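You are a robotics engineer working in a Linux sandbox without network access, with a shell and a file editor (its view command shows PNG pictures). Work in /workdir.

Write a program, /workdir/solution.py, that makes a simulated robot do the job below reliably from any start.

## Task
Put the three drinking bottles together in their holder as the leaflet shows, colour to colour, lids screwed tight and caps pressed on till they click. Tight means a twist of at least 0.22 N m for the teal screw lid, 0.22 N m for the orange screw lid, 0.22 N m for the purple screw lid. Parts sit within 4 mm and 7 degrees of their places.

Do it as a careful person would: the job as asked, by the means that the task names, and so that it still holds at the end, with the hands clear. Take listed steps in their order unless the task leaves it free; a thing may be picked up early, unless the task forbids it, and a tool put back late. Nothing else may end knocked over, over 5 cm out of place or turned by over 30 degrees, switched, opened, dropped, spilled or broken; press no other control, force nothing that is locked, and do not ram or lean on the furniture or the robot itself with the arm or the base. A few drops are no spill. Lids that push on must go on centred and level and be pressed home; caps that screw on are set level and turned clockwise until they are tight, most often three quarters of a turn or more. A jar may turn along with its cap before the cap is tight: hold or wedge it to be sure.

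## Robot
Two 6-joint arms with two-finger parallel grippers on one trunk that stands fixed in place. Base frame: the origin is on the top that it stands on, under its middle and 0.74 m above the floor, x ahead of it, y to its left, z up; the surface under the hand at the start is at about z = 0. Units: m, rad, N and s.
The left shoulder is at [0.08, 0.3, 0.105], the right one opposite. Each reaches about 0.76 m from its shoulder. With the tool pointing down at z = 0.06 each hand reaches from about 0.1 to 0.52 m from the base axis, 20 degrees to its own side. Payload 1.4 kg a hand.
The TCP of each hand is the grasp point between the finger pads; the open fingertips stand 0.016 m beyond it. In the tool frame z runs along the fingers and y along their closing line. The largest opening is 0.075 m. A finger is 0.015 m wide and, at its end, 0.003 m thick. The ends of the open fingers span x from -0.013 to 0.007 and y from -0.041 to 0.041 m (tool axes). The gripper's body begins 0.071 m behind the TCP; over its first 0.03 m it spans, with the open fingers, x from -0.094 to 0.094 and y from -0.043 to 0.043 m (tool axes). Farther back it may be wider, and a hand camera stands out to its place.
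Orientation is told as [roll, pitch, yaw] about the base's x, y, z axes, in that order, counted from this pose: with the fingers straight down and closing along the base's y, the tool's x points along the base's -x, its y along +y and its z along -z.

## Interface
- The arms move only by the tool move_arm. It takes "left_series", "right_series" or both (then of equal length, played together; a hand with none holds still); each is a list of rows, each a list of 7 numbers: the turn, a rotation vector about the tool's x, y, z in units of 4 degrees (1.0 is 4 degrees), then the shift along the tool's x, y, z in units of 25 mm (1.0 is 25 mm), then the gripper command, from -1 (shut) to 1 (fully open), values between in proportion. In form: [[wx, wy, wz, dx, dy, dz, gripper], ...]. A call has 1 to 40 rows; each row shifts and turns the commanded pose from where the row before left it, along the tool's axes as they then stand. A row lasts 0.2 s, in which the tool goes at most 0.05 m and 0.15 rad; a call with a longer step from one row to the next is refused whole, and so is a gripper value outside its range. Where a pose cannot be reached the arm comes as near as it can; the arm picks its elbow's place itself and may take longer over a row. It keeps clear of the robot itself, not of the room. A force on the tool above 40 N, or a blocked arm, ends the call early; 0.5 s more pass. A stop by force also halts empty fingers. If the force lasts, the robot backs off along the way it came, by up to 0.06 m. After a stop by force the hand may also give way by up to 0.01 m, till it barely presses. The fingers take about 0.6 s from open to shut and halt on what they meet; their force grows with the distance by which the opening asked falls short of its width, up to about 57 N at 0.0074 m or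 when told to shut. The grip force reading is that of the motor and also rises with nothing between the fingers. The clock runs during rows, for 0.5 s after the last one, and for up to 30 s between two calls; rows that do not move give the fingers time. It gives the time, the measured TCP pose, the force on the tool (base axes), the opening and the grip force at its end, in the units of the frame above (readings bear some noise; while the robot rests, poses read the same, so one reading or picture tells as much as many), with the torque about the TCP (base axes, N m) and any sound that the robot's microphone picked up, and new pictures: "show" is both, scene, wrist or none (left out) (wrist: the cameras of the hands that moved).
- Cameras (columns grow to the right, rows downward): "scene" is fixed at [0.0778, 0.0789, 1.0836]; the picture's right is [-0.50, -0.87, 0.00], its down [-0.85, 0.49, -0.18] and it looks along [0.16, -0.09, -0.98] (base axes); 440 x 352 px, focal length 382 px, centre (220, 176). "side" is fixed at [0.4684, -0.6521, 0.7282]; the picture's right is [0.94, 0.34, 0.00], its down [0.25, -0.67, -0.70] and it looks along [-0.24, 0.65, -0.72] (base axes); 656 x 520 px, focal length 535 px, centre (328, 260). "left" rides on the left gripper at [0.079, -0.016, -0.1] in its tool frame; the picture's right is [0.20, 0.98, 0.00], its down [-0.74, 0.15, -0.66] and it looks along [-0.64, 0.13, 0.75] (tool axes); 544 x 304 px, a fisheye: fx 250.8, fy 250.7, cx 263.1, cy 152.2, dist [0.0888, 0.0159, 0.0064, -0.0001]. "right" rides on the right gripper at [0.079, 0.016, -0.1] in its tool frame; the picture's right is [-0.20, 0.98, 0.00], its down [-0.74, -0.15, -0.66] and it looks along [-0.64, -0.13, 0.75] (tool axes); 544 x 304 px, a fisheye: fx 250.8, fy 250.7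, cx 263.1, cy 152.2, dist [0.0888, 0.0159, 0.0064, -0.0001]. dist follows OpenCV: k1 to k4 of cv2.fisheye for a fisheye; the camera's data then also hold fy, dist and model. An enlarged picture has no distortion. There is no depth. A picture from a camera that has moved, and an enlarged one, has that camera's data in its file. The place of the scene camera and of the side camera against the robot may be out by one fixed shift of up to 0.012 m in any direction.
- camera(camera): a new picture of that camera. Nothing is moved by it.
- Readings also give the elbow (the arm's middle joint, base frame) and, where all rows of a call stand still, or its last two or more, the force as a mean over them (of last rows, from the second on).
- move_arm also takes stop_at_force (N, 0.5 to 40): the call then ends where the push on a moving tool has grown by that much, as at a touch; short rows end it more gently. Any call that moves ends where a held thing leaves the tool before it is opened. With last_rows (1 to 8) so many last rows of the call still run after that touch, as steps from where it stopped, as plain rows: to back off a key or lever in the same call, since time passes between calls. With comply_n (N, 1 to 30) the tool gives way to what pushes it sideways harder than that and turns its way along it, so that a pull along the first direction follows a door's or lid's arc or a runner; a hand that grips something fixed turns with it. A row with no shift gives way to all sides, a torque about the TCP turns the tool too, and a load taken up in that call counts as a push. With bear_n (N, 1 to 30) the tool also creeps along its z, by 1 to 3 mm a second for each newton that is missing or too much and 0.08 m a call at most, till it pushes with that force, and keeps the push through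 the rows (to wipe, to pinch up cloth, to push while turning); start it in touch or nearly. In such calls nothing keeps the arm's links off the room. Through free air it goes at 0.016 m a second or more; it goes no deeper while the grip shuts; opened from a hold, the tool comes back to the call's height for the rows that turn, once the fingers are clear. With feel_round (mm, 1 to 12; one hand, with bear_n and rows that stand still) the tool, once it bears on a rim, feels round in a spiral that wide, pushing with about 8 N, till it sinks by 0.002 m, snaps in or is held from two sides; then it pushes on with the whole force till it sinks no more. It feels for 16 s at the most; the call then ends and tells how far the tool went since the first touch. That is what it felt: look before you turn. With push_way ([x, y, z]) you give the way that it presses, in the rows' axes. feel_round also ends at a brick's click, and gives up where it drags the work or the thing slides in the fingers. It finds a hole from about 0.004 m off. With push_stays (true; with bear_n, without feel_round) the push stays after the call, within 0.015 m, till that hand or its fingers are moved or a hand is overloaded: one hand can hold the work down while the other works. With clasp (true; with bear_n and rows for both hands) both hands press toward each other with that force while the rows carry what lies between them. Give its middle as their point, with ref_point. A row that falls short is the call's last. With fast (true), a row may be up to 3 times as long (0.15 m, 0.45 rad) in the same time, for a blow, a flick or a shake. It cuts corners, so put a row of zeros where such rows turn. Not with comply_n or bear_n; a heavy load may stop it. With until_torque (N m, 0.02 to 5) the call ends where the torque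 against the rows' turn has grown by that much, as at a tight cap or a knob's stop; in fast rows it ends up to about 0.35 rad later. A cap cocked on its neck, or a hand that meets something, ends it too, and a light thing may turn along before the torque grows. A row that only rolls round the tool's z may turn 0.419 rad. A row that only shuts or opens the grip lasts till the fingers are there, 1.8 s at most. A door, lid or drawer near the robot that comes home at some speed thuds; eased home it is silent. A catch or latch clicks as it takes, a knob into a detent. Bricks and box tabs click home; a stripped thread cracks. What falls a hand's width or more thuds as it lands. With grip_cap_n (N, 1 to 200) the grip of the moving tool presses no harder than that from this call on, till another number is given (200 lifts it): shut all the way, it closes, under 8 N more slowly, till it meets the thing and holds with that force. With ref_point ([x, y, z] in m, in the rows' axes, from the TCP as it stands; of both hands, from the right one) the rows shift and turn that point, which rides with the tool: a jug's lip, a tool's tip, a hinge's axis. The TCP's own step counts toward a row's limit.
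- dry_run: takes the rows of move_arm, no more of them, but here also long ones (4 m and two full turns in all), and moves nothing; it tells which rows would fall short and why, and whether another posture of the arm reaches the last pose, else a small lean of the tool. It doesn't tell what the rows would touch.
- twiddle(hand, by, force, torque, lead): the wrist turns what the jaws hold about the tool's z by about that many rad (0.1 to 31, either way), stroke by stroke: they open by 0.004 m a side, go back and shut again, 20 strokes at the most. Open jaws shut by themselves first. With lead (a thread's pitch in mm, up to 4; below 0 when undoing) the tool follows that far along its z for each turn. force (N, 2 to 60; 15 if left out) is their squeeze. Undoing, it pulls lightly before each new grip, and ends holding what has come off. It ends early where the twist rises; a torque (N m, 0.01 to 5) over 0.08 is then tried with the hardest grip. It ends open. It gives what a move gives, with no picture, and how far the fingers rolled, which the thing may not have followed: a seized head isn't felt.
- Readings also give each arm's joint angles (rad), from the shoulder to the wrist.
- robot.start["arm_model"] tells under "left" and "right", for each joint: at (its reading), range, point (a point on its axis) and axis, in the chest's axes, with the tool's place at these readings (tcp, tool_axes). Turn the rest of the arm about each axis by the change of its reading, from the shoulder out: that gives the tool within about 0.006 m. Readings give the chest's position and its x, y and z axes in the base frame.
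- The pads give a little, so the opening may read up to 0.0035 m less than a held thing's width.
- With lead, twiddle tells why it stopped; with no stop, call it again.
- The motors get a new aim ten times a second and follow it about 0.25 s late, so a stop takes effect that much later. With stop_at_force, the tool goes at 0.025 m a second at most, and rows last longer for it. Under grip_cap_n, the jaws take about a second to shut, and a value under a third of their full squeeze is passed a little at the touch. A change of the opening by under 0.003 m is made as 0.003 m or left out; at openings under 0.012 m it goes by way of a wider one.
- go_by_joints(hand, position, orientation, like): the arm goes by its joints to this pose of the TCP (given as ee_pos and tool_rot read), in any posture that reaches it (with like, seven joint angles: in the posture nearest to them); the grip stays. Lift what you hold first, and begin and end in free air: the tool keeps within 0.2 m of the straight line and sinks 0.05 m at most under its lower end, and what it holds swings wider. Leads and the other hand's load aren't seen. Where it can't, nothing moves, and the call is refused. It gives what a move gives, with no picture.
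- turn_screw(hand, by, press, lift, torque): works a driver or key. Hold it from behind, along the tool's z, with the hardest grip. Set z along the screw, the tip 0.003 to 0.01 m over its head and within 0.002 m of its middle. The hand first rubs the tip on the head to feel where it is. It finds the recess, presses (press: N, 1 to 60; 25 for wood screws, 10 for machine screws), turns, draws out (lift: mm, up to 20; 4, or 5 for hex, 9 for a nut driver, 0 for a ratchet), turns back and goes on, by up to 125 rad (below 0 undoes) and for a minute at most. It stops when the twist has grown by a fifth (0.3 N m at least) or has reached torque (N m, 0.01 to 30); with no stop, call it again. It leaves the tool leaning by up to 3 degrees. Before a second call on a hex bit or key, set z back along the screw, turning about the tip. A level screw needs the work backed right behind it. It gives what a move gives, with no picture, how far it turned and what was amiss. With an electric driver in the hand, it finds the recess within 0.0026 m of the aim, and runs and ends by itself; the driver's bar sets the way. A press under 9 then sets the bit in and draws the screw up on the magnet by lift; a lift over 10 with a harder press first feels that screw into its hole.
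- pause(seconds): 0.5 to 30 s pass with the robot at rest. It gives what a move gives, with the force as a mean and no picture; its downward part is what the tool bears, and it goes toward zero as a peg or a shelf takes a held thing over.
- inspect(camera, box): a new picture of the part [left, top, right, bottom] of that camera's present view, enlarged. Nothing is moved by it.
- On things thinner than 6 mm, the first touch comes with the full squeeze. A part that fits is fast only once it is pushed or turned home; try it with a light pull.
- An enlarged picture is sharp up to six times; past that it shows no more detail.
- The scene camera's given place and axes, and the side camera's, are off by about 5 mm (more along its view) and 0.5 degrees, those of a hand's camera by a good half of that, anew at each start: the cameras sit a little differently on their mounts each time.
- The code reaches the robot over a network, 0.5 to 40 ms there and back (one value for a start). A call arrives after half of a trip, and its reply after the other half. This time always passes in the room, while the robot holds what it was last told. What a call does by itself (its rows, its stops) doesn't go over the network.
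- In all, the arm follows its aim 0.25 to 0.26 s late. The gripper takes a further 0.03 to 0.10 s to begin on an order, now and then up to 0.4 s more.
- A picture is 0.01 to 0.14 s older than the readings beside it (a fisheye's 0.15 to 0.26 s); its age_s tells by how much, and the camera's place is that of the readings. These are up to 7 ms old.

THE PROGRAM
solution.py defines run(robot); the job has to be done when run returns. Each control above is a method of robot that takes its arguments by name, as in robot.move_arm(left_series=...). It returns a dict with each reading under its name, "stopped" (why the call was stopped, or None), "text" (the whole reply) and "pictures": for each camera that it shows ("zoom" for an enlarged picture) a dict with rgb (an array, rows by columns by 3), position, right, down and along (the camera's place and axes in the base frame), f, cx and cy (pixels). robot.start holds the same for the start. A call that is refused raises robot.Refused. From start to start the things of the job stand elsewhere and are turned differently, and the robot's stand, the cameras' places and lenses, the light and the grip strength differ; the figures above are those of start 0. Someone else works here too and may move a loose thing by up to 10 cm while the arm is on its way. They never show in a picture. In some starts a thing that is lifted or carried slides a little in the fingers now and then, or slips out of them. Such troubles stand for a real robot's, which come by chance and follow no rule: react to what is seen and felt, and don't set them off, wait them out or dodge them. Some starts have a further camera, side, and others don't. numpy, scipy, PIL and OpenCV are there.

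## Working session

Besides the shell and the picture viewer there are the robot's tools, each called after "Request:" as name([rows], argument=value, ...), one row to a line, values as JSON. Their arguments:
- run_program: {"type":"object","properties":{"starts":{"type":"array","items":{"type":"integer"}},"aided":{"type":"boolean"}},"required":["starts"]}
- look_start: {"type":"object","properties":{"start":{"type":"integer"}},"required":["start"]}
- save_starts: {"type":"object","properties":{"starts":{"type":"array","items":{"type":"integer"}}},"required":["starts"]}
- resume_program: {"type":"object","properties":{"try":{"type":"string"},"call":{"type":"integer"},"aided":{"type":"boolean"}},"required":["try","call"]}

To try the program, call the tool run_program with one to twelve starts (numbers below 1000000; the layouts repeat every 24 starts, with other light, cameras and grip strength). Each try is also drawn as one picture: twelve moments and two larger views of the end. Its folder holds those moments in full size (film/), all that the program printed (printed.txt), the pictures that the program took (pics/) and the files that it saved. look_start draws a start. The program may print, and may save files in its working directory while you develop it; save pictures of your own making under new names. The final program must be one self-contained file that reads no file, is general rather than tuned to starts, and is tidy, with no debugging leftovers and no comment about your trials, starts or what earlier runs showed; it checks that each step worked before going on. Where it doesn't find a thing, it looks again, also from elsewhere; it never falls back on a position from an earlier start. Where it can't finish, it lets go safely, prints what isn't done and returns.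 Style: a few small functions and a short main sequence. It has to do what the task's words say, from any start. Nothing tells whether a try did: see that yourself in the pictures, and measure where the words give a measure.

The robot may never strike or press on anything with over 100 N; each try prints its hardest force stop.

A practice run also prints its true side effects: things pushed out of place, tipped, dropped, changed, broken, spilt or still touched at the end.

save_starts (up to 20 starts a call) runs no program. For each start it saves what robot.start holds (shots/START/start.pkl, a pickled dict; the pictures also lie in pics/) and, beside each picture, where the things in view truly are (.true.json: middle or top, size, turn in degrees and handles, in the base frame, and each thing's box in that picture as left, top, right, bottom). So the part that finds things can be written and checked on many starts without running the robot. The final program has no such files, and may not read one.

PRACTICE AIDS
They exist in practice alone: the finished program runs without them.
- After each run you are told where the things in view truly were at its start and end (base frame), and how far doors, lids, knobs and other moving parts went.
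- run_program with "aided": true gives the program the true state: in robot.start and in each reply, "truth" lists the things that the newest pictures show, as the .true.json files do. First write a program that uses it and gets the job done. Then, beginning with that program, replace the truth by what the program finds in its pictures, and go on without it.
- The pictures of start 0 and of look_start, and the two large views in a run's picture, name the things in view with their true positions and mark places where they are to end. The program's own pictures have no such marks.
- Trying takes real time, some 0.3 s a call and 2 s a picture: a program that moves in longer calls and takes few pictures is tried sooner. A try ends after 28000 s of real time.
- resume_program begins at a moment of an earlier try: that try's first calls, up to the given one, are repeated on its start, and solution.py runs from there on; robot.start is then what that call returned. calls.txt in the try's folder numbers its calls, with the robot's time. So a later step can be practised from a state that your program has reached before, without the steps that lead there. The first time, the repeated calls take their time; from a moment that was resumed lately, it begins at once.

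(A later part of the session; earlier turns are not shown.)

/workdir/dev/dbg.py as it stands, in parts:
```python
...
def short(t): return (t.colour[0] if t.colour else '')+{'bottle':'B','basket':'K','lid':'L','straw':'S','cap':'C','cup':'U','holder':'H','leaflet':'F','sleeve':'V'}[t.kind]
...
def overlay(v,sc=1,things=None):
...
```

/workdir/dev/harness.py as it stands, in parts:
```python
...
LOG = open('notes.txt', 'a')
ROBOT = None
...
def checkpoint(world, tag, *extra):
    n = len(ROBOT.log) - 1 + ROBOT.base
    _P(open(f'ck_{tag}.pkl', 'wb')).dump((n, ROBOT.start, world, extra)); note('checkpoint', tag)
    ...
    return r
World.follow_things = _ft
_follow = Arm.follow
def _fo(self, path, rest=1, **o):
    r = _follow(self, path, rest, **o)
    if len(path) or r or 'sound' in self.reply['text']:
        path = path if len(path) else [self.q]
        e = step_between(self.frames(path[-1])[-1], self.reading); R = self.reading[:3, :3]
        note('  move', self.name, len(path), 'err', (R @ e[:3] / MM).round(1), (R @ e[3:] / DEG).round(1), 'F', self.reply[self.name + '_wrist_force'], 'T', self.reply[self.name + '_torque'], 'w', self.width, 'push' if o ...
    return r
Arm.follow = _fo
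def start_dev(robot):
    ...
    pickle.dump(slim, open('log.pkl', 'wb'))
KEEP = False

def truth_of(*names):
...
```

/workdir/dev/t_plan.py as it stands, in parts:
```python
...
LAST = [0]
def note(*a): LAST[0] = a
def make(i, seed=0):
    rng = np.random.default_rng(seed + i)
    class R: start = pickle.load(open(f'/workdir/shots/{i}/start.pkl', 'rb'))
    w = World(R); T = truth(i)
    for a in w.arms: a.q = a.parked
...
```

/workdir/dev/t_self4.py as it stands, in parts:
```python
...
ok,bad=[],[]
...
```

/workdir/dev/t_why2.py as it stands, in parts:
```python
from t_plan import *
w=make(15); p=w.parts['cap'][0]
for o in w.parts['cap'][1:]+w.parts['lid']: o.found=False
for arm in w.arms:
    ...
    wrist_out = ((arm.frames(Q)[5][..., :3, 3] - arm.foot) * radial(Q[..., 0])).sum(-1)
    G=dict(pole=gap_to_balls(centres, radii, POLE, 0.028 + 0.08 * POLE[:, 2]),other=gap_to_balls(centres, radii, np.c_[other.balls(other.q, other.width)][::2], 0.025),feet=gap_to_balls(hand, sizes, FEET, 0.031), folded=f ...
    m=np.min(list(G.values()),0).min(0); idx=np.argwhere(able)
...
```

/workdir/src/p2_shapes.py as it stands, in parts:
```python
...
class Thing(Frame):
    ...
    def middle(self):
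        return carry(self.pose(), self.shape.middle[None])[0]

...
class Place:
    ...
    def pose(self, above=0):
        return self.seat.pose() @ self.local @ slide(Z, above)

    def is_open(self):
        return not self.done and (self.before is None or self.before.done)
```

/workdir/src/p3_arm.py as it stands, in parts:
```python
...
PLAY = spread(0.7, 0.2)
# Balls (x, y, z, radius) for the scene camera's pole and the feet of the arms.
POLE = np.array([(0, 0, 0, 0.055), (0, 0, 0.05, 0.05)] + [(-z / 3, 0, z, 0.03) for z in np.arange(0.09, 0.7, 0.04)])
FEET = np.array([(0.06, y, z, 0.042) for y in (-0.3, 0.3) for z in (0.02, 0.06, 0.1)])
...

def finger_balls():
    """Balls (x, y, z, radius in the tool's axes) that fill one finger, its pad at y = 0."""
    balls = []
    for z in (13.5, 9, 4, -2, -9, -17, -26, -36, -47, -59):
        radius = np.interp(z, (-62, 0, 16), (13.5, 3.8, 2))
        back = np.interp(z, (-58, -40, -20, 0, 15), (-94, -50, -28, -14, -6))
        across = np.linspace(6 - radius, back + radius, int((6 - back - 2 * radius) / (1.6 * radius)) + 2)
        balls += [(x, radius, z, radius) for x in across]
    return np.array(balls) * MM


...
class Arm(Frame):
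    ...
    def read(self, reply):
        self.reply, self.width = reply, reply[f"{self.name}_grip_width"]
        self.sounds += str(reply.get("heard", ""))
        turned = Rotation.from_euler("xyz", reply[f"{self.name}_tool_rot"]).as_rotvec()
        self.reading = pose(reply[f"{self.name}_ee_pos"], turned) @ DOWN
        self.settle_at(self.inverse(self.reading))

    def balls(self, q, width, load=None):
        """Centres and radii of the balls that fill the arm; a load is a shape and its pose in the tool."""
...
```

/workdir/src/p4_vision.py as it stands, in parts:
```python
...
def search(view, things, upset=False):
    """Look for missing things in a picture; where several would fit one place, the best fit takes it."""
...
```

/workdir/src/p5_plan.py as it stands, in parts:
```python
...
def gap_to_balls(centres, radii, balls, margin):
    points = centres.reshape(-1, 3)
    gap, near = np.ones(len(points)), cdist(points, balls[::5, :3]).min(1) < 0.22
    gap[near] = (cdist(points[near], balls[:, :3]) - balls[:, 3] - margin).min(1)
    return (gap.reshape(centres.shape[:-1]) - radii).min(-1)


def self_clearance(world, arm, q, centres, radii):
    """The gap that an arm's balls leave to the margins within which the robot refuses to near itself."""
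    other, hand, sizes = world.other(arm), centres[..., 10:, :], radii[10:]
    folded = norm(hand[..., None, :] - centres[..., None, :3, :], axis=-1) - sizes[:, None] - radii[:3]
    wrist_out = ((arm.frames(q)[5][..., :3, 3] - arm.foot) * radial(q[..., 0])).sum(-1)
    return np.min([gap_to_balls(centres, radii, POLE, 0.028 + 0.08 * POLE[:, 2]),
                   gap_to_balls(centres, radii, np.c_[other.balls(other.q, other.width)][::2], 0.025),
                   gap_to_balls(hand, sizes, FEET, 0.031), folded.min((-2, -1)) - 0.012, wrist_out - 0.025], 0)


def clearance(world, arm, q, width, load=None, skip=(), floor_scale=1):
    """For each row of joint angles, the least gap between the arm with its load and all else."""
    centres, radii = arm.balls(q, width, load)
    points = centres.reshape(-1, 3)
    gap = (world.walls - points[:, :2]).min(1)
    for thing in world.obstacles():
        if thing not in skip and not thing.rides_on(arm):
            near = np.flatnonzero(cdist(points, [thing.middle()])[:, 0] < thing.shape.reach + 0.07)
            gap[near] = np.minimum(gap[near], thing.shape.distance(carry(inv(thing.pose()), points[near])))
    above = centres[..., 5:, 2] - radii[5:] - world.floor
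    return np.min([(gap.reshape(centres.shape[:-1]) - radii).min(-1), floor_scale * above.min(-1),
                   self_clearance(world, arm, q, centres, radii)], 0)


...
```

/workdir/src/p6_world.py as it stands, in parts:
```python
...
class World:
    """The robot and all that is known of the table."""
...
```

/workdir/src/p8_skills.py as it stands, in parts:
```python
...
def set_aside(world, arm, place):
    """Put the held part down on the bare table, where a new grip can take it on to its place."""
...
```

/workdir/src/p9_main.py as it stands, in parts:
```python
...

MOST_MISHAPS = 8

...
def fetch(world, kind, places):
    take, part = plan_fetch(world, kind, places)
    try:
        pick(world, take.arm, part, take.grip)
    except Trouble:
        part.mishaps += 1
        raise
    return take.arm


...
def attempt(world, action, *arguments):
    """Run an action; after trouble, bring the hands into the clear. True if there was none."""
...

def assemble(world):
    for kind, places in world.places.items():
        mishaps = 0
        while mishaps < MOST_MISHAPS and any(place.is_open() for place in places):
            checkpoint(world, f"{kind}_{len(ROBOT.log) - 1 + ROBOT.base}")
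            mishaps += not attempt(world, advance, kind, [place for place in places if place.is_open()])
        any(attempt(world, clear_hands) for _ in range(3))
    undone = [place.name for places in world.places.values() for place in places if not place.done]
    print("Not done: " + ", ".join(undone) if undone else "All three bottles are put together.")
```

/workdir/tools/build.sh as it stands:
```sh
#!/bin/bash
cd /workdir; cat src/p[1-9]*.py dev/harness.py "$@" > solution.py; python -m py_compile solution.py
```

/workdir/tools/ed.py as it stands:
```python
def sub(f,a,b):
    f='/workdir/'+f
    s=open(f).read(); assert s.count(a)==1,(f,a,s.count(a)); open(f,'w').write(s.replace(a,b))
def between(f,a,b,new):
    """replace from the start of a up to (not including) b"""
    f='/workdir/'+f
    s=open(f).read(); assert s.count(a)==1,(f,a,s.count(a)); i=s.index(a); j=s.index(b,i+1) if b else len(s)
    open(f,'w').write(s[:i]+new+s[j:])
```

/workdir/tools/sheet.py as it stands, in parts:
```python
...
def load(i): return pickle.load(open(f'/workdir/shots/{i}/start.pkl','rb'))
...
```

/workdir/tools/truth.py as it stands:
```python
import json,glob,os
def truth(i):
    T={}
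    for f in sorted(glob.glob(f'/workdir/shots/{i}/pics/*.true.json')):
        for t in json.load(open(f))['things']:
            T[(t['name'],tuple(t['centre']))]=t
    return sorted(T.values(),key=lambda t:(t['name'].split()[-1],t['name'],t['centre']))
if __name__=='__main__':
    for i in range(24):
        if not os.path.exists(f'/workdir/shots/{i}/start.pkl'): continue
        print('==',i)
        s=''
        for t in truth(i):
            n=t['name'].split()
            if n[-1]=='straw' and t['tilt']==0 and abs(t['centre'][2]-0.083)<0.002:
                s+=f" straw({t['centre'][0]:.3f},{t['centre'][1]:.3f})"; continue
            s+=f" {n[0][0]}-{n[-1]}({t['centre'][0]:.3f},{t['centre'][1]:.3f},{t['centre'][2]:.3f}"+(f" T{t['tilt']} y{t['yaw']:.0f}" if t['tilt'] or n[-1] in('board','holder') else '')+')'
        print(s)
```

```bash
cd /workdir/dev && python - <<'E'
s=open('t_self4.py').read()
s=s[:s.index('def box')]+'''
OD=np.array([o[0] for o in ok]);BD=np.array([b[0] for b in bad]);S=ok[0][1];fold=np.array([b[3] for b in bad])
pickle.dump((OD,BD,S,fold),open('/tmp/self.pkl','wb'))
'''
open('t_self4.py','w').write(s)
E
export OMP_NUM_THREADS=1 OPENBLAS_NUM_THREADS=1; python t_self4.py; cat > t_self5.py <<'E'
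import pickle,numpy as np
from numpy.linalg import norm
from scipy.optimize import differential_evolution
np.set_printoptions(precision=4,suppress=True,linewidth=200)
OD,BD,S,fold=pickle.load(open('/tmp/self.pkl','rb'))
OD=OD.astype('f4');BD=BD.astype('f4')
def gap(d,p):
    B=np.array([(0,0,p[0],p[1]),(0,0,p[2],p[3]),(0,p[4],p[5],p[6]),(0,p[7],p[8],p[9])],'f4')
    return np.min([(np.sqrt(d[...,0]**2+(d[...,1]-b[1])**2+(d[...,2]-b[2])**2)-S-b[3]).min(-1) for b in B],0)
def loss(p):
    go,gb=gap(OD,p),gap(BD,p)
    return np.minimum(np.maximum(-go,0),.01).sum()+4*np.minimum(np.maximum(gb+.001,0),.01).sum()
r=differential_evolution(loss,[(0,.06),(.03,.09),(.06,.14),(.03,.09),(.02,.07),(-.02,.08),(.02,.09),(.06,.12),(-.03,.05),(.02,.09)],seed=0,maxiter=80,popsize=8,polish=False)
print(r.x,r.fun); print(np.percentile(gap(OD,r.x),[0,1,5,10,25])*1000,np.percentile(gap(BD,r.x),[0,25,50,75,90,100])*1000)
g=gap(BD,r.x)
for k in np.argsort(-g)[:40:2]:
    j=(norm(BD[k]-[0,0,.06],axis=1)-S).argmin(); print(round(g[k]*1000),round(fold[k]*1000),j,BD[k,j],S[j])
E
python t_self5.py
```

```text
1323 282
[0.0432 0.0549 0.1018 0.0726 0.0298 0.0442 0.0496 0.0737 0.0015 0.0701] 3.528676214509818
[-26.1602 -17.1963 -10.0624  -5.8817   0.4208] [-24.4181 -10.3176  -4.4511   0.1612   8.2874  27.9717]
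28 -20 32 [0.1074 0.0027 0.1046] 0.00228125
25 -19 32 [0.1141 0.056  0.0988] 0.00228125
24 -24 70 [0.1055 0.0295 0.1139] 0.00228125
22 -18 70 [0.1027 0.0332 0.0989] 0.00228125
20 -22 86 [0.0878 0.035  0.1462] 0.005208064516129033
18 -20 32 [0.0428 0.0868 0.0802] 0.00228125
16 -23 32 [0.0624 0.0659 0.0897] 0.00228125
15 -22 32 [0.0324 0.1061 0.076 ] 0.00228125
14 -21 27 [-0.0032  0.0362  0.2026] 0.021
13 -23 27 [0.0348 0.0007 0.2022] 0.021
13 -25 32 [0.0876 0.0396 0.0352] 0.00228125
11 -16 70 [0.1172 0.0237 0.0778] 0.00228125
10 -23 70 [0.0305 0.0764 0.0792] 0.00228125
9 -22 70 [0.0502 0.0664 0.0938] 0.00228125
8 -19 27 [-0.0083  0.0149  0.2022] 0.021
8 -26 78 [0.063  0.1005 0.0806] 0.0033499999999999997
6 -25 27 [-0.0222  0.0074  0.1985] 0.021
5 -26 27 [0.0238 0.0418 0.188 ] 0.021
5 -25 27 [0.0116 0.0328 0.194 ] 0.021
4 43 54 [-0.0351  0.0879  0.1009] 0.007867741935483872
```

```bash
cd /workdir/dev && export OMP_NUM_THREADS=1 OPENBLAS_NUM_THREADS=1; sed -i "s/^OD=OD.astype('f4');BD=BD.astype('f4')/OD=OD.astype('f4');BD=BD[fold>-.008].astype('f4');fold=fold[fold>-.008];print(len(BD))/; s/\[:40:2\]/[:10]/" t_self5.py; cat >> t_self5.py <<'E'
def box(d,h): 
    b=np.abs(d)-h; return norm(np.maximum(b,0),axis=-1)+np.minimum(b.max(-1),0)
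def gap(d,p):
    return (np.minimum(box(d,p[:3].astype('f4')),box(d-np.array([p[7],0,0],'f4'),p[3:6].astype('f4')))-S).min(-1)-p[6]
r=differential_evolution(loss,[(.02,.06),(.05,.13),(0,.08),(.01,.06),(.01,.06),(.03,.16),(0,.04),(-.02,.02)],seed=0,maxiter=50,popsize=8,polish=False)
print(r.x,r.fun); print(np.percentile(gap(OD,r.x),[0,1,5,10,25])*1000,np.percentile(gap(BD,r.x),[0,25,50,75,90,100])*1000)
E
python t_self5.py
```

```text
192
[ 0.0234  0.0494  0.0915  0.0725  0.0431  0.0073  0.0555  0.075  -0.001   0.0712] 1.4115098919310882
[-22.7721 -12.506   -5.0892  -2.554    2.4544] [-19.8113  -9.2944  -4.6069  -1.2535   1.9012   8.4556]
8 -5 27 [0.0377 0.0352 0.1795] 0.021
7 -1 32 [0.0573 0.0762 0.0556] 0.00228125
6 15 74 [0.0605 0.0609 0.079 ] 0.0027874999999999996
5 43 54 [-0.0351  0.0879  0.1009] 0.007867741935483872
5 5 32 [0.0732 0.0045 0.1227] 0.00228125
4 26 32 [0.0781 0.0015 0.1072] 0.00228125
4 -8 32 [0.0312 0.0646 0.1253] 0.00228125
4 25 70 [0.0711 0.0358 0.1068] 0.00228125
4 55 104 [0.0662 0.0477 0.1274] 0.013030645161290324
4 49 92 [-0.0569  0.0831  0.0927] 0.007867741935483872
[ 0.0234  0.0942  0.0322  0.0398  0.0319  0.117   0.0306 -0.0119] 1.591119979369437
[-34.1335 -12.9134  -4.5983  -2.3664   1.8332] [-22.6668  -8.3587  -5.149   -1.3033   2.5984  15.0795]
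```

```bash
cd /workdir && PYTHONPATH=tools python - <<'E'
from ed import *
between('src/p3_arm.py',"# Balls (x, y, z, radius) for the scene camera's pole","def finger_balls",'''# Balls (x, y, z, radius) for the scene camera's pole and the feet of the arms, and the room round the feet
# that the robot keeps its hands out of.
POLE = np.array([(0, 0, 0, 0.055), (0, 0, 0.05, 0.05)] + [(-z / 3, 0, z, 0.03) for z in np.arange(0.09, 0.7, 0.04)])
POSTS = np.vstack([POLE, [(0.06, y, z, 0.042) for y in (-0.3, 0.3) for z in (0.02, 0.06, 0.1)]])
ROUND_FEET = np.array([(0.06, foot + y, z, radius) for foot in (-0.3, 0.3) for y, z, radius in (
    (0, 0.092, 0.073), (0, 0.025, 0.052), (-0.075, 0, 0.071), (0.075, 0, 0.071))])


''')
sub('src/p5_plan.py','gap_to_balls(hand, sizes, FEET, 0.031), folded.min((-2, -1)) - 0.012,','gap_to_balls(hand, sizes, ROUND_FEET, 0), folded.min((-2, -1)) - 0.006,')
sub('src/p5_plan.py','cdist(points, balls[::5, :3]).min(1) < 0.22','cdist(points, balls[::4, :3]).min(1) < 0.22')
E
export OMP_NUM_THREADS=1 OPENBLAS_NUM_THREADS=1; cd dev; (timeout 560 python t_plan.py 15 19 0 3 5 6 8 9 > /tmp/a.txt 2>&1 & timeout 560 python t_plan.py 12 14 17 18 20 23 7 >/tmp/b.txt 2>&1; wait); cat /tmp/a.txt /tmp/b.txt
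```

```text
15 H[ 0.34 -0.09] oBl0.0 tBl0.0 pBl0.1 Kr0.2 Kl0.2 (Kl via [0.2  0.14] z0 3.2) Kl1.0 tLr0.1[r12] oLr0.2[r17] pLr0.1[r16] Sr0.9 Sr0.9 Sr0.9 oCr0.7 pCr0.8 **cap no cap is to be seen and reached 28s
19 H[0.29 0.11] oBl0.0 tBl0.0 (pBl via [0.1 0.1] z0 3.2) pBr1.2 Kl0.2 Kl0.6 Kl1.9 pLl0.2[l17] oLr0.2[l16] tLl0.5[l16] Sr0.9 Sr0.9 Sr1.1 tCl0.5 pCl0.6 **cap no cap is to be seen and reached 35s
0 H[0.34 0.01] tBl0.0 pBr1.2 oBl4.5 Kl0.1 Kr0.1 Kl0.3 oLr0.2[l12] pLr0.3[r16] tLr0.1[l17] Sr0.9 Sr0.9 Sr0.9 oCl0.9 tCr1.2 pCr2.5 28s
3 H[0.34 0.01] oBl0.0 pBl0.0 tBl1.1 Kr0.1 Kl0.1 Kl0.3 tLr0.2[l17] oLr0.3[l12] pLr0.1[r16] Sr0.9 Sr0.9 Sr0.9 oCl0.6 pCr0.7 tCr2.1 25s
5 H[0.34 0.01] oBl0.0 tBl0.0 pBl0.0 Kl0.1 Kr0.1 Kr0.3 oLr0.3[l12] pLr0.4[r16] tLr0.1[l17] Sr0.9 Sr0.9 Sr0.9 pCr0.7 oCr0.8 tCr1.1 27s
6 H[ 0.34 -0.09] oBl0.0 tBl0.0 pBl0.1 Kr0.1 Kr0.1 Kr0.1 tLr0.2[r12] pLr0.1[r16] oLr0.4[r17] Sr0.9 Sr0.9 Sr0.9 pCr0.5 oCr0.7 tCr3.2 29s
8 H[0.34 0.01] pBl0.0 oBl0.0 tBl0.0 Kl0.2 Kl0.4 Kl2.8 pLr0.2[r16] oLr0.1[l12] tLr0.2[l17] Sr0.9 Sr0.9 Sr0.9 oCr0.8 pCr2.4 (tCr via [ 0.17 -0.15] z1 0.6) tCl0.6 35s
9 H[0.34 0.11] pBl0.0 tBl0.0 oBl0.1 Kl0.1 Kl0.1 Kl0.5 pLl0.1[l12] oLr0.2[l17] tLr0.3[l16] Sr0.9 Sr0.9 Sr0.9 oCl0.6 tCl0.7 pCr0.8 26s
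12 H[ 0.34 -0.09] oBl0.0 tBl0.0 pBl0.1 Kl0.1 Kr0.1 Kr0.1 pLr0.1[r16] oLr0.2[r17] tLr0.9[r12] Sr0.9 Sr0.9 Sr0.9 pCr0.6 tCr0.6 oCr0.8 29s
14 H[0.34 0.11] tBl0.0 oBl0.1 (pBl via [0.12 0.12] z0 4.0) pBl1.8 Kl0.1 Kl0.2 Kr0.3 pLr0.1[l12] oLr0.1[l17] tLr0.3[l16] Sr0.8 Sl0.9 Sl0.9 oCl0.6 pCr0.8 (tCr via [0.23 0.1 ] z1 0.7) tCl0.5 44s
17 H[ 0.34 -0.09] tBl0.0 oBl0.0 pBl0.1 Kr0.1 Kr0.1 Kl0.1 pLr0.1[r16] tLr0.1[r12] oLr1.7[r17] Sr0.9 Sr0.9 Sr0.9 pCr0.6 oCr0.7 tCr0.9 27s
18 H[0.34 0.06] tBl0.0 oBl0.0 pBl1.3 Kr0.1 Kl0.1 Kl0.2 oLr0.1[l16] tLr0.1[l16] pLr0.1[r15] Sl0.9 Sr0.9 Sr0.9 pCl0.7 tCl0.8 oCr0.8 27s
20 H[0.34 0.11] pBl0.0 tBl0.0 oBl0.1 Kr0.1 Kl0.2 Kr0.3 pLl0.1[l12] tLl0.1[l16] oLr0.3[l17] Sr0.8 Sl0.9 Sl0.9 pCr0.7 tCl0.8 oCl0.8 31s
23 H[0.34 0.01] oBl0.0 pBl0.0 tBl0.0 Kr0.1 Kr0.1 Kr2.9 tLr0.1[l17] oLr0.5[l12] (pLr via [ 0.17 -0.15] z1 0.3) pLl0.3[r16] Sr0.9 Sr0.9 Sl0.9 pCr0.6 oCr0.8 tCl0.9 33s
7 H[0.29 0.21] pBl0.0 tBl0.0 oBl5.1 Kl0.1 Kl0.1 Kl8.7 pLr0.1[l16] oLr0.7[l16] (tLr via [0.15 0.08] z1 0.3) tLl0.3[l15] Sr0.9 Sr0.9 Sr1.1 pCl0.5 oCl0.5 tCl0.7 34s
```

```bash
cd /workdir/dev && export OMP_NUM_THREADS=1 OPENBLAS_NUM_THREADS=1; python - <<'E'
s=open('t_why2.py').read()
s=s.replace("w=make(15); p=w.parts['cap'][0]\nfor o in w.parts['cap'][1:]+w.parts['lid']: o.found=False","w=make(int(sys.argv[1])); p=w.parts['cap'][int(sys.argv[2])]\nprint(p.middle())")
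s=s.replace("FEET, 0.031","ROUND_FEET, 0").replace("- 0.012, out","- 0.006, out").replace("[:5]","[:4]")
open('t_why2.py','w').write(s)
E
python t_why2.py 15 0; python t_why2.py 19 1
cat > t_self6.py <<'E'
from t_plan import *
import re
w=make(15); arm=w.arms[1]
L=pickle.load(open('/workdir/runs/022_start15/dry.pkl','rb'))
import collections
R=collections.defaultdict(list)
for c,path,g,text in L:
    m=re.search(r'\(row (\d+): ([^;]*); short by ([\d.]+) m and ([\d.]+)', text)
    k=int(m.group(1)) if m else len(path)
    centres,radii=arm.balls(path[:k],.053)
    R[c,bool(m)].append(round(self_clearance(w,arm,path[:k],centres,radii).min()*1000))
for k,v in R.items(): print(k,sorted(v))
E
python t_self6.py
```

```text
[ 0.15 -0.32  0.02]
left 272 404
[-0.53 -0.68 -0.5 ] [ 0.31  0.39 -0.87] [-1.26  1.01  0.96  0.4   0.8   0.63] {'other': [-2, 31, -8, -3], 'feet': [-12, 27, -11, -15], 'floor': [-17, 13, 13, 43]}
[-0.44 -0.75 -0.5 ] [ 0.25  0.43 -0.87] [-1.28  0.92  1.14  0.21  0.69  0.49] {'other': [-7, 21, -12, -8], 'feet': [-17, 21, -15, -16], 'floor': [-17, 13, 13, 43]}
[-0.53 -0.68 -0.5 ] [ 0.31  0.39 -0.87] [-1.27  1.03  0.94  0.4   0.79  0.62] {'other': [-4, 26, -11, -7], 'feet': [-17, 24, -15, -18], 'floor': [-21, 9, 9, 39]}
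[-0.44 -0.75 -0.5 ] [ 0.25  0.43 -0.87] [-1.29  0.94  1.12  0.21  0.68  0.49] {'other': [-7, 17, -15, -10], 'feet': [-22, 18, -18, -18], 'floor': [-21, 9, 9, 39]}
right 1193 2112
[-0.12  0.12 -0.98] [-0.69  0.7   0.17] [-0.48 -0.34  2.51  1.14 -0.05  0.31] {'feet': [1, 8, 2, -2], 'folded': [0, 14, 3, 13], 'floor': [12, 71, 42, 72]}
[-0.24  0.24 -0.94] [-0.66  0.67  0.34] [-0.52 -0.12  2.46  1.14 -0.09  0.26] {'feet': [3, 18, 6, -2], 'folded': [-2, 13, 2, 9], 'floor': [5, 61, 35, 65]}
[-0.12  0.12 -0.98] [-0.69  0.7   0.17] [-0.48 -0.33  2.53  1.11 -0.05  0.31] {'feet': [-3, 9, 3, -1], 'folded': [0, 13, 1, 12], 'floor': [6, 65, 36, 66]}
[-0.24  0.24 -0.94] [-0.66  0.67  0.34] [-0.52 -0.11  2.48  1.11 -0.09  0.26] {'feet': [1, 17, 6, -3], 'folded': [-2, 12, 0, 8], 'floor': [-2, 55, 28, 58]}
[ 0.   -0.18  0.02]
left 706 1073
[-0.5 -0.7 -0.5] [ 0.29  0.41 -0.87] [-1.52  0.37  2.1  -0.26  0.57  0.37] {'pole': [-14, -5, -14, -11], 'other': [8, 35, -3, -21], 'feet': [-23, 14, -4, 21], 'floor': [-17, 13, 13, 43]}
[-0.59 -0.63 -0.5 ] [ 0.34  0.37 -0.87] [-1.49  0.4   2.02 -0.15  0.69  0.5 ] {'pole': [5, 4, 5, 7], 'other': [3, 30, -2, -24], 'feet': [-22, 8, -4, 21], 'floor': [-17, 13, 13, 43]}
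[-0.5 -0.7 -0.5] [ 0.29  0.41 -0.87] [-1.53  0.39  2.08 -0.27  0.56  0.37] {'pole': [-15, -4, -13, -12], 'other': [3, 33, -4, -24], 'feet': [-24, 8, -7, 18], 'floor': [-21, 9, 9, 39]}
[-0.59 -0.63 -0.5 ] [ 0.34  0.37 -0.87] [-1.49  0.42  2.03 -0.17  0.69  0.5 ] {'pole': [4, 2, 6, 6], 'other': [5, 34, -1, -20], 'feet': [-25, 5, -8, 16], 'floor': [-23, 7, 7, 37]}
right 1063 1438
[ 0.32 -0.12 -0.94] [ 0.88 -0.33  0.34] [ 2.34  0.    2.31  1.14  0.15 -0.42] {'pole': [15, 3, 6, -2], 'feet': [-5, 44, 11, 33], 'folded': [8, 21, 15, 17], 'floor': [11, 67, 41, 71]}
[-0.33  0.08 -0.94] [ 0.92 -0.21 -0.34] [ 1.89 -0.65  2.6   1.   -0.3  -0.99] {'feet': [-5, 11, 10, 25], 'floor': [11, 68, 41, 71]}
[-0.33  0.08 -0.94] [ 0.92 -0.21 -0.34] [ 1.91 -0.64  2.62  0.96 -0.29 -0.98] {'feet': [-5, 10, 8, 24], 'floor': [5, 61, 35, 65]}
[-0.49  0.11 -0.87] [ 0.84 -0.2  -0.5 ] [ 1.66 -0.71  2.64  1.03 -0.5  -1.21] {'feet': [-5, 0, 5, 18], 'floor': [11, 63, 41, 71]}
((0.147, -0.319), False) [-8, -8, -7, -7, -7, -7, -6, -6, -6, -6, -6, -5, -5, -4, -4, -4, -4, -2, -2, -2, -2, -1, -1, -1, -1, -1, -1, 0, 0, 0, 0, 0, 0, 0, 0, 0, 0, 0, 1, 1, 1, 1, 1, 1, 1, 1, 1, 1, 1, 1, 2, 2, 2, 2, 2, 2, 2, 2, 2, 2, 2, 3, 3, 3, 3, 3, 3, 3, 4, 4, 4, 4, 4, 4, 4]
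((0.147, -0.319), True) [-8, -6, -2, -2, -2, -2, -2, -2, -2]
((0.14, -0.24), False) [-4, -3, -2, -1, 1, 2, 2, 3, 3, 3, 4, 4, 4, 5, 5, 5, 6, 6, 6, 6, 7, 7, 7, 8, 8, 9, 11, 11]
((0.06, -0.2), True) [-20, -18, -17, -14, -13, -13, -13, -13, -13, -12, -12, -12, -11, -11, -10, -10, -10, -10, -9, -9, -9, -8, -8, -8, -7, -6, -4, -3]
((0.16, -0.3), False) [3, 5, 5, 5, 5, 5, 6, 6, 7, 8, 8, 9, 10, 10, 10, 10, 13, 13, 13, 13, 13, 13, 13, 14, 14, 17]
((0.16, -0.3), True) [2, 2]
((0.003, -0.178), True) [-5, -5, -5, -5, -4, -3, -3, -3, -3, -3, -3, -2, -2, -2, -2, -2, -1, -1, -1, -1, 0, 0, 0, 0, 1, 2, 4]
((0.003, -0.178), False) [-21]
((0.1, -0.39), True) [-21, -19, -16, -16, -15, -14, -14, -13, -13, -13, -12, -12, -12, -12, -12, -11, -10, -10, -9, -9, -9, -8, -8, -7, -6, -6, -5, -4]
```

```bash
cd /workdir && PYTHONPATH=tools python - <<'E'
from ed import *
sub('src/p5_plan.py','''    above = centres[..., 5:, 2] - radii[5:] - world.floor
    return np.min([(gap.reshape(centres.shape[:-1]) - radii).min(-1), floor_scale * above.min(-1),
                   self_clearance(world, arm, q, centres, radii)], 0)''','''    above, own = centres[..., 5:, 2] - radii[5:] - world.floor, self_clearance(world, arm, q, centres, radii)
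    return np.min([(gap.reshape(centres.shape[:-1]) - radii).min(-1), floor_scale * above.min(-1),
                   np.maximum(own, own / 3)], 0)''')
sub('src/p9_main.py','''    part.mishaps += 1
    if not np.isfinite(costs.min()) or part.mishaps % 4 == 3:
        return set_aside(world, arm, place)
''','''    if not np.isfinite(costs.min()) or part.mishaps % 3 == 2:
        set_aside(world, arm, place)
        part.mishaps += 1
        return
    part.mishaps += 1
''')
between('src/p9_main.py','def assemble','    undone =','''def assemble(world):
    """Go through the leaflet's steps; a second round takes up what could not be done at first."""
    for kind, places in 2 * list(world.places.items()):
        for _ in range(MOST_TRIES):
            if any(place.is_open() for place in places):
                checkpoint(world, f"{kind}_{len(ROBOT.log) - 1 + ROBOT.base}")
                attempt(world, advance, kind, [place for place in places if place.is_open()])
        any(attempt(world, clear_hands) for _ in range(3))
''')
sub('src/p9_main.py','MOST_MISHAPS = 8','MOST_TRIES = 14')
sub('dev/harness.py',"def note(*a):\n","def note(*a):\n    if a[0] == 'TROUBLE':\n        ROBOT.troubles = getattr(ROBOT, 'troubles', 0) + 1 if 'troubles' in ROBOT.__dict__ else 1\n        if ROBOT.troubles > MAX_TROUBLES: print(*a, file=LOG, flush=True); raise SystemError('too many troubles')\n")
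sub('dev/harness.py',"KEEP = False","KEEP = False\nMAX_TROUBLES = 6")
sub('dev/harness.py',"World.follow_things = _ft","""World.follow_things = _ft
_take_in = World.take_in
def _ti(self, view):
    before = {t for t in self.things if t.found}
    _take_in(self, view)
    after = {t for t in self.things if t.found}
    if before != after:
        note('  found', *[f'{short(t)}{t.middle().round(3)}z{t.pose()[2, 2]:.2f}' for t in after - before], 'lost', *map(short, before - after), 'missing', *[short(t) for t in self.needed if not t.found])
        cv2.imwrite(f'ov/{len(ROBOT.log) - 1 + ROBOT.base:04d}.jpg', overlay(view, 1))
World.take_in = _ti""")
E
export OMP_NUM_THREADS=1 OPENBLAS_NUM_THREADS=1; cd dev; (timeout 560 python t_plan.py 15  > /tmp/a.txt 2>&1 & timeout 560 python t_plan.py 19 >/tmp/b.txt 2>&1; wait); cat /tmp/a.txt /tmp/b.txt; cd ..; tools/build.sh dev/full.py
```

```text
15 H[ 0.34 -0.09] oBl0.0 tBl0.0 pBl0.1 Kr0.2 Kl0.2 (Kl via [0.2  0.14] z0 3.2) Kl1.0 tLr0.1[r12] oLr0.2[r17] pLr0.1[r16] Sr0.9 Sr0.9 Sr0.9 oCr0.7 pCr0.8 (tCr via [0.17 0.19] z1 0.9) tCr0.6 34s
19 H[0.29 0.11] oBl0.0 tBl0.0 (pBl via [0.1 0.1] z0 3.2) pBr1.2 Kl0.2 Kl0.6 Kl1.9 pLl0.2[l17] oLr0.2[l16] tLl0.5[l16] Sr0.9 Sr0.9 Sr1.1 tCl0.5 pCl0.6 oCr11.1 34s
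```

Request:
run_program(starts=[5,0,10], aided=true)

```text
start 5: the program ran to its end; ended at 1153 s after 964 calls; force stops 0; side effects: none; picture: runs/023_start5/film.png
truly, at the start (base frame, m): teal drinking bottle middle [0.428, 0.298, 0.065], turned -90.0 degrees; white fruit basket middle [0.182, 0.268, 0.037], turned 53.0 degrees; white straw middle [0.46, -0.205, 0.083], turned -88.0 degrees; orange drinking bottle middle [0.48, 0.191, 0.065], turned 168.0 degrees; white fruit basket middle [0.306, 0.298, 0.045], turned -90.0 degrees; white straw middle [0.463, -0.281, 0.083], turned -88.0 degrees; purple drinking bottle middle [0.436, 0.393, 0.065], turned 171.0 degrees; white fruit basket middle [0.375, 0.198, 0.045], turned -106.0 degrees; white straw middle [0.465, -0.357, 0.083], turned -88.0 degrees; teal screw lid middle [0.378, -0.36, 0.026], turned -88.0 degrees; teal dust cap middle [0.288, -0.39, 0.026], turned -50.0 degrees; orange screw lid middle [0.373, -0.208, 0.026], turned -88.0 degrees; orange dust cap middle [0.225, -0.41, 0.022], turned 86.0 degrees; purple screw lid middle [0.376, -0.284, 0.026], turned -88.0 degrees; purple dust cap middle [0.296, -0.278, 0.026], turned 135.0 degrees; grey bottle board middle [0.368, 0.298, 0.025], turned -90.0 degrees
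truly, at the end (base frame, m): teal drinking bottle middle [0.35, 0.094, 0.065], turned -20.0 degrees; white fruit basket middle [0.35, 0.009, 0.097], turned -144.0 degrees; white straw middle [0.351, 0.094, 0.093], turned -47.0 degrees; orange drinking bottle middle [0.35, 0.009, 0.065], turned -2.0 degrees; white fruit basket middle [0.35, 0.093, 0.097], turned 28.0 degrees; white straw middle [0.35, -0.077, 0.093], turned -58.0 degrees; purple drinking bottle middle [0.35, -0.078, 0.065], turned -51.0 degrees; white fruit basket middle [0.351, -0.077, 0.097], turned 69.0 degrees; white straw middle [0.35, 0.009, 0.093], turned -32.0 degrees; teal screw lid middle [0.35, 0.094, 0.128], turned 155.0 degrees; teal dust cap middle [0.35, 0.094, 0.158], turned 45.0 degrees; orange screw lid middle [0.35, 0.009, 0.128], turned 100.0 degrees; orange dust cap middle [0.35, 0.009, 0.158], turned -107.0 degrees; purple screw lid middle [0.35, -0.078, 0.128], turned 148.0 degrees; purple dust cap middle [0.35, -0.078, 0.158], turned 179.0 degrees; yellow tube plug middle [0.197, -0.662, 0.008], turned -90.0 degrees
Trouble: the teal bottle or a thing beside it does not show where it was.
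Trouble: the teal bottle or a thing beside it does not show where it was.
Trouble: the teal bottle or a thing beside it does not show where it was.
All three bottles are put together.

start 0: the program crashed; ended at 925 s after 768 calls; force stops 0; side effects: drink straw orange is still touched; picture: runs/023_start0/film.png
truly, at the start (base frame, m): teal drinking bottle middle [0.395, 0.193, 0.065], turned 21.0 degrees; white fruit basket middle [0.22, 0.459, 0.037], turned -73.0 degrees; white straw middle [0.46, -0.206, 0.083], turned -90.0 degrees; orange drinking bottle middle [0.166, 0.126, 0.029], turned 93.0 degrees; white fruit basket middle [0.242, 0.305, 0.045], turned 57.0 degrees; white straw middle [0.46, -0.282, 0.083], turned -90.0 degrees; purple drinking bottle middle [0.494, 0.091, 0.029], turned 176.0 degrees; white fruit basket middle [0.499, 0.399, 0.045], turned -85.0 degrees; white straw middle [0.46, -0.358, 0.083], turned -90.0 degrees; teal screw lid middle [0.354, -0.354, 0.026], turned 180.0 degrees; teal dust cap middle [0.251, -0.355, 0.026], turned 26.0 degrees; orange screw lid middle [0.364, -0.197, 0.026], turned 145.0 degrees; orange dust cap middle [0.21, -0.2, 0.022], turned -46.0 degrees; purple screw lid middle [0.373, -0.282, 0.026], turned -90.0 degrees; purple dust cap middle [0.172, -0.287, 0.018], turned -92.0 degrees; grey bottle board middle [0.368, 0.298, 0.025], turned -90.0 degrees
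truly, at the end (base frame, m): teal drinking bottle middle [0.351, 0.094, 0.065], turned -141.0 degrees; white fruit basket middle [0.35, -0.077, 0.097], turned 3.0 degrees; white straw middle [0.351, 0.095, 0.093], turned -49.0 degrees; orange drinking bottle middle [0.35, 0.009, 0.065], turned 52.0 degrees; white fruit basket middle [0.351, 0.095, 0.097], turned -108.0 degrees; white straw middle [0.092, 0.393, 0.214], turned 25.0 degrees; purple drinking bottle middle [0.35, -0.077, 0.065], turned 19.0 degrees; white fruit basket middle [0.35, 0.009, 0.097], turned 75.0 degrees; white straw middle [0.46, -0.358, 0.083], turned -90.0 degrees; teal screw lid middle [0.351, 0.094, 0.128], turned 47.0 degrees; teal dust cap middle [0.251, -0.355, 0.026], turned 26.0 degrees; orange screw lid middle [0.35, 0.009, 0.128], turned -28.0 degrees; orange dust cap middle [0.21, -0.2, 0.022], turned -46.0 degrees; purple screw lid middle [0.35, -0.077, 0.128], turned 129.0 degrees; purple dust cap middle [0.172, -0.287, 0.018], turned -92.0 degrees; yellow tube plug middle [0.197, -0.662, 0.008], turned -90.0 degrees
Trouble: the orange bottle does not go in.
Trouble: the purple lid does not show where it was.
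Trouble: the purple lid does not show where it was.
Trouble: no place to put the straw down.
Trouble: no place to put the straw down.
Trouble: no place to put the straw down.
Trouble: no place to put the straw down.
Traceback (most recent call last):
  File "solution.py", line 1592, in attempt
    action(world, *arguments)
    ~~~~~~^^^^^^^^^^^^^^^^^^^
  File "solution.py", line 1586, in advance
    deliver(world, next((arm for arm in world.arms if arm.load), None) or fetch(world, kind, places), places)
    ~~~~~~~^^^^^^^^^^^^^^^^^^^^^^^^^^^^^^^^^^^^^^^^^^^^^^^^^^^^^^^^^^^^^^^^^^^^^^^^^^^^^^^^^^^^^^^^^^^^^^^^^^
  File "solution.py", line 1564, in deliver
    set_aside(world, arm, place)
    ~~~~~~~~~^^^^^^^^^^^^^^^^^^^
  File "solution.py", line 1430, in set_aside
    raise Trouble(f"no place to put the {part.name} down")
<run_path>.Trouble: no place to put the straw down

During handling of the above exception, another exception occurred:

Traceback (most recent call last):
  File "solution.py", line 1703, in run
    assemble(world)
    ~~~~~~~~^^^^^^^
  File "solution.py", line 1622, in assemble
    attempt(world, advance, kind, [place for place in places if place.is_open()])
    ~~~~~~~^^^^^^^^^^^^^^^^^^^^^^^^^^^^^^^^^^^^^^^^^^^^^^^^^^^^^^^^^^^^^^^^^^^^^^
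  File "solution.py", line 1596, in attempt
    note("TROUBLE", trouble)
    ~~~~^^^^^^^^^^^^^^^^^^^^
  File "solution.py", line 1639, in note
    if ROBOT.troubles > MAX_TROUBLES: print(*a, file=LOG, flush=True); raise SystemError('too many troubles')
                                                                       ^^^^^^^^^^^^^^^^^^^^^^^^^^^^^^^^^^^^^^
SystemError: too many troubles

start 10: the program ran to its end; ended at 1294 s after 1043 calls; force stops 0; side effects: none; picture: runs/023_start10/film.png
truly, at the start (base frame, m): teal drinking bottle middle [0.592, 0.399, 0.029], turned 78.0 degrees; white fruit basket middle [0.17, 0.515, 0.037], turned -47.0 degrees; white straw middle [0.468, -0.058, 0.083], turned -87.0 degrees; orange drinking bottle middle [0.448, 0.246, 0.029], turned -1.0 degrees; white fruit basket middle [0.256, 0.453, 0.045], turned -77.0 degrees; white straw middle [0.472, -0.134, 0.083], turned -87.0 degrees; purple drinking bottle middle [0.252, 0.346, 0.065], turned -30.0 degrees; white fruit basket middle [0.345, 0.348, 0.045], turned 164.0 degrees; white straw middle [0.475, -0.21, 0.083], turned -87.0 degrees; teal screw lid middle [0.307, -0.031, 0.026], turned 93.0 degrees; teal dust cap middle [0.144, -0.164, 0.018], turned -12.0 degrees; orange screw lid middle [0.381, -0.062, 0.026], turned -87.0 degrees; orange dust cap middle [0.279, -0.181, 0.026], turned -170.0 degrees; purple screw lid middle [0.385, -0.138, 0.026], turned -87.0 degrees; purple dust cap middle [0.276, -0.108, 0.026], turned -46.0 degrees; wooden bottle holder middle [0.34, 0.158, 0.017], turned -90.0 degrees
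truly, at the end (base frame, m): teal drinking bottle middle [0.35, 0.245, 0.065], turned 18.0 degrees; white fruit basket middle [0.35, 0.244, 0.097], turned 77.0 degrees; white straw middle [0.351, 0.072, 0.093], turned -68.0 degrees; orange drinking bottle middle [0.351, 0.158, 0.065], turned 178.0 degrees; white straw middle [0.351, 0.158, 0.093], turned -77.0 degrees; purple drinking bottle middle [0.35, 0.072, 0.065], turned 125.0 degrees; white fruit basket middle [0.35, 0.072, 0.097], turned -29.0 degrees; white straw middle [0.351, 0.245, 0.093], turned -39.0 degrees; teal screw lid middle [0.35, 0.245, 0.128], turned -42.0 degrees; teal dust cap middle [0.35, 0.245, 0.158], turned 119.0 degrees; orange screw lid middle [0.351, 0.158, 0.128], turned 102.0 degrees; orange dust cap middle [0.351, 0.158, 0.158], turned -129.0 degrees; purple screw lid middle [0.35, 0.072, 0.128], turned 145.0 degrees; purple dust cap middle [0.35, 0.072, 0.158], turned -19.0 degrees; yellow tube plug middle [0.197, -0.512, 0.008], turned -90.0 degrees; yellow tube middle [0.085, -0.552, 0.004]
Trouble: the purple bottle or a thing beside it does not show where it was.
All three bottles are put together.
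```

```bash
cd /workdir; for s in 5 0 10; do echo == $s; grep -E "TROUBLE|twist|stroke|found|set aside" runs/023_start$s/notes.txt | cut -c1-200 | awk '/twist/{printf "%s ", $4; next} {print ""; printf "%s", $0}' | cut -c1-260; echo; done
```

```text
== 5

[11]   found oL[ 0.374 -0.224  0.023]z1.00 U[0.382 0.209 0.024]z0.98 S[ 0.465 -0.296  0.08 ]z1.00 S[ 0.462 -0.22   0.08 ]z1.00 U[0.304 0.364 0.027]z0.99 tL[ 0.379 -0.379  0.022]z1.00 oC[ 0.225 -0.425 
[20]   found K[0.309 0.294 0.045]z1.00 lost missing
[29] TROUBLE the teal bottle or a thing beside it does not show where it was
[41]   found U[0.305 0.217 0.027]z1.00 tB[0.393 0.324 0.065]z1.00 U[0.38  0.215 0.026]z0.99 lost missing
[144] TROUBLE the teal bottle or a thing beside it does not show where it was
[156]   found tB[0.392 0.336 0.065]z1.00 lost missing
[161] TROUBLE the teal bottle or a thing beside it does not show where it was
[173]   found tB[0.393 0.338 0.062]z1.00 lost missing
[250]   found lost U missing
[375] stroke left 17 [ 0.379   0.1869 -0.9063]-0.002 0.035 0.091 0.056 0.068 0.008 -0.003 -0.018 -0.044 0.411 0.415 
[505] stroke left 12 [ 0.3413 -0.0224 -0.9397]0.029 0.037 0.012 0.062 0.079 0.044 0.027 0.039 0.072 0.017 0.037 0.053 0.027 0.452 0.425 
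[649] stroke right 16 [-0.0276  0.4217 -0.9063]0.055 0.058 0.079 0.008 0.054 0.086 0.053 0.037 0.069 0.452 0.368 

== 0

[11]   found oL[ 0.378 -0.209  0.024]z1.00 U[0.315 0.213 0.028]z1.00 S[ 0.477 -0.295  0.08 ]z1.00 U[0.315 0.289 0.027]z1.00 S[ 0.477 -0.372  0.08 ]z1.00 tL[ 0.37  -0.369  0.024]z1.00 oC[ 0.222 -0.212 
[138] TROUBLE the orange bottle does not go in
[334] stroke left 16 [ 0.4145  0.0824 -0.9063]0.008 0.044 0.044 0.04 0.032 0.027 0.048 0.025 0.034 0.495 0.402 
[448] stroke left 16 [ 0.3239  0.1099 -0.9397]0.024 0.039 0.082 0.079 0.043 0.089 0.043 0.109 0.032 0.402 0.437 
[568] stroke right 15 [ 0.0276  0.4217 -0.9063]0.027 0.04 0.083 0.055 0.023 0.093 -0.015 0.068 0.033 0.043 0.479 0.403 
[705] TROUBLE the purple lid does not show where it was
[721] TROUBLE the purple lid does not show where it was
[732] TROUBLE no place to put the straw down
[744] TROUBLE no place to put the straw down
[756] TROUBLE no place to put the straw down
TROUBLE no place to put the straw down

== 10

[11]   found oL[ 0.383 -0.078  0.023]z1.00 U[0.303 0.359 0.029]z1.00 S[ 0.478 -0.226  0.079]z1.00 S[ 0.474 -0.149  0.08 ]z1.00 U[0.302 0.514 0.029]z1.00 tL[ 0.307 -0.048  0.021]z1.00 oC[ 0.28  -0.199 
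[25]   found S[ 0.471 -0.063  0.082]z1.00 lost missing K K
[31]   found K[0.254 0.451 0.047]z1.00 lost missing K
[43]   found K[0.346 0.35  0.042]z1.00 lost missing
[50] TROUBLE the purple bottle or a thing beside it does not show where it was
[64]   found tB[0.591 0.4   0.035]z0.02 lost missing
[79]   found tB[0.588 0.394 0.03 ]z-0.01 lost missing
[188] set aside [[ 0.0618 -0.9981  0.    ]
[459] stroke left 15 [ 0.2571  0.2255 -0.9397]0.078 0.068 0.063 0.037 0.064 0.066 0.109 0.075 -0.004 0.046 0.508 0.351 
[582] stroke left 16 [ 0.4002  0.1358 -0.9063]0.017 0.086 0.077 0.094 0.066 0.087 0.02 0.037 0.007 0.525 0.479 
[700] stroke left 15 [ 0.3067  0.1513 -0.9397]0.064 0.063 0.048 0.072 0.034 0.033 0.082 0.068 0.02 0.099 0.489 0.504 
```

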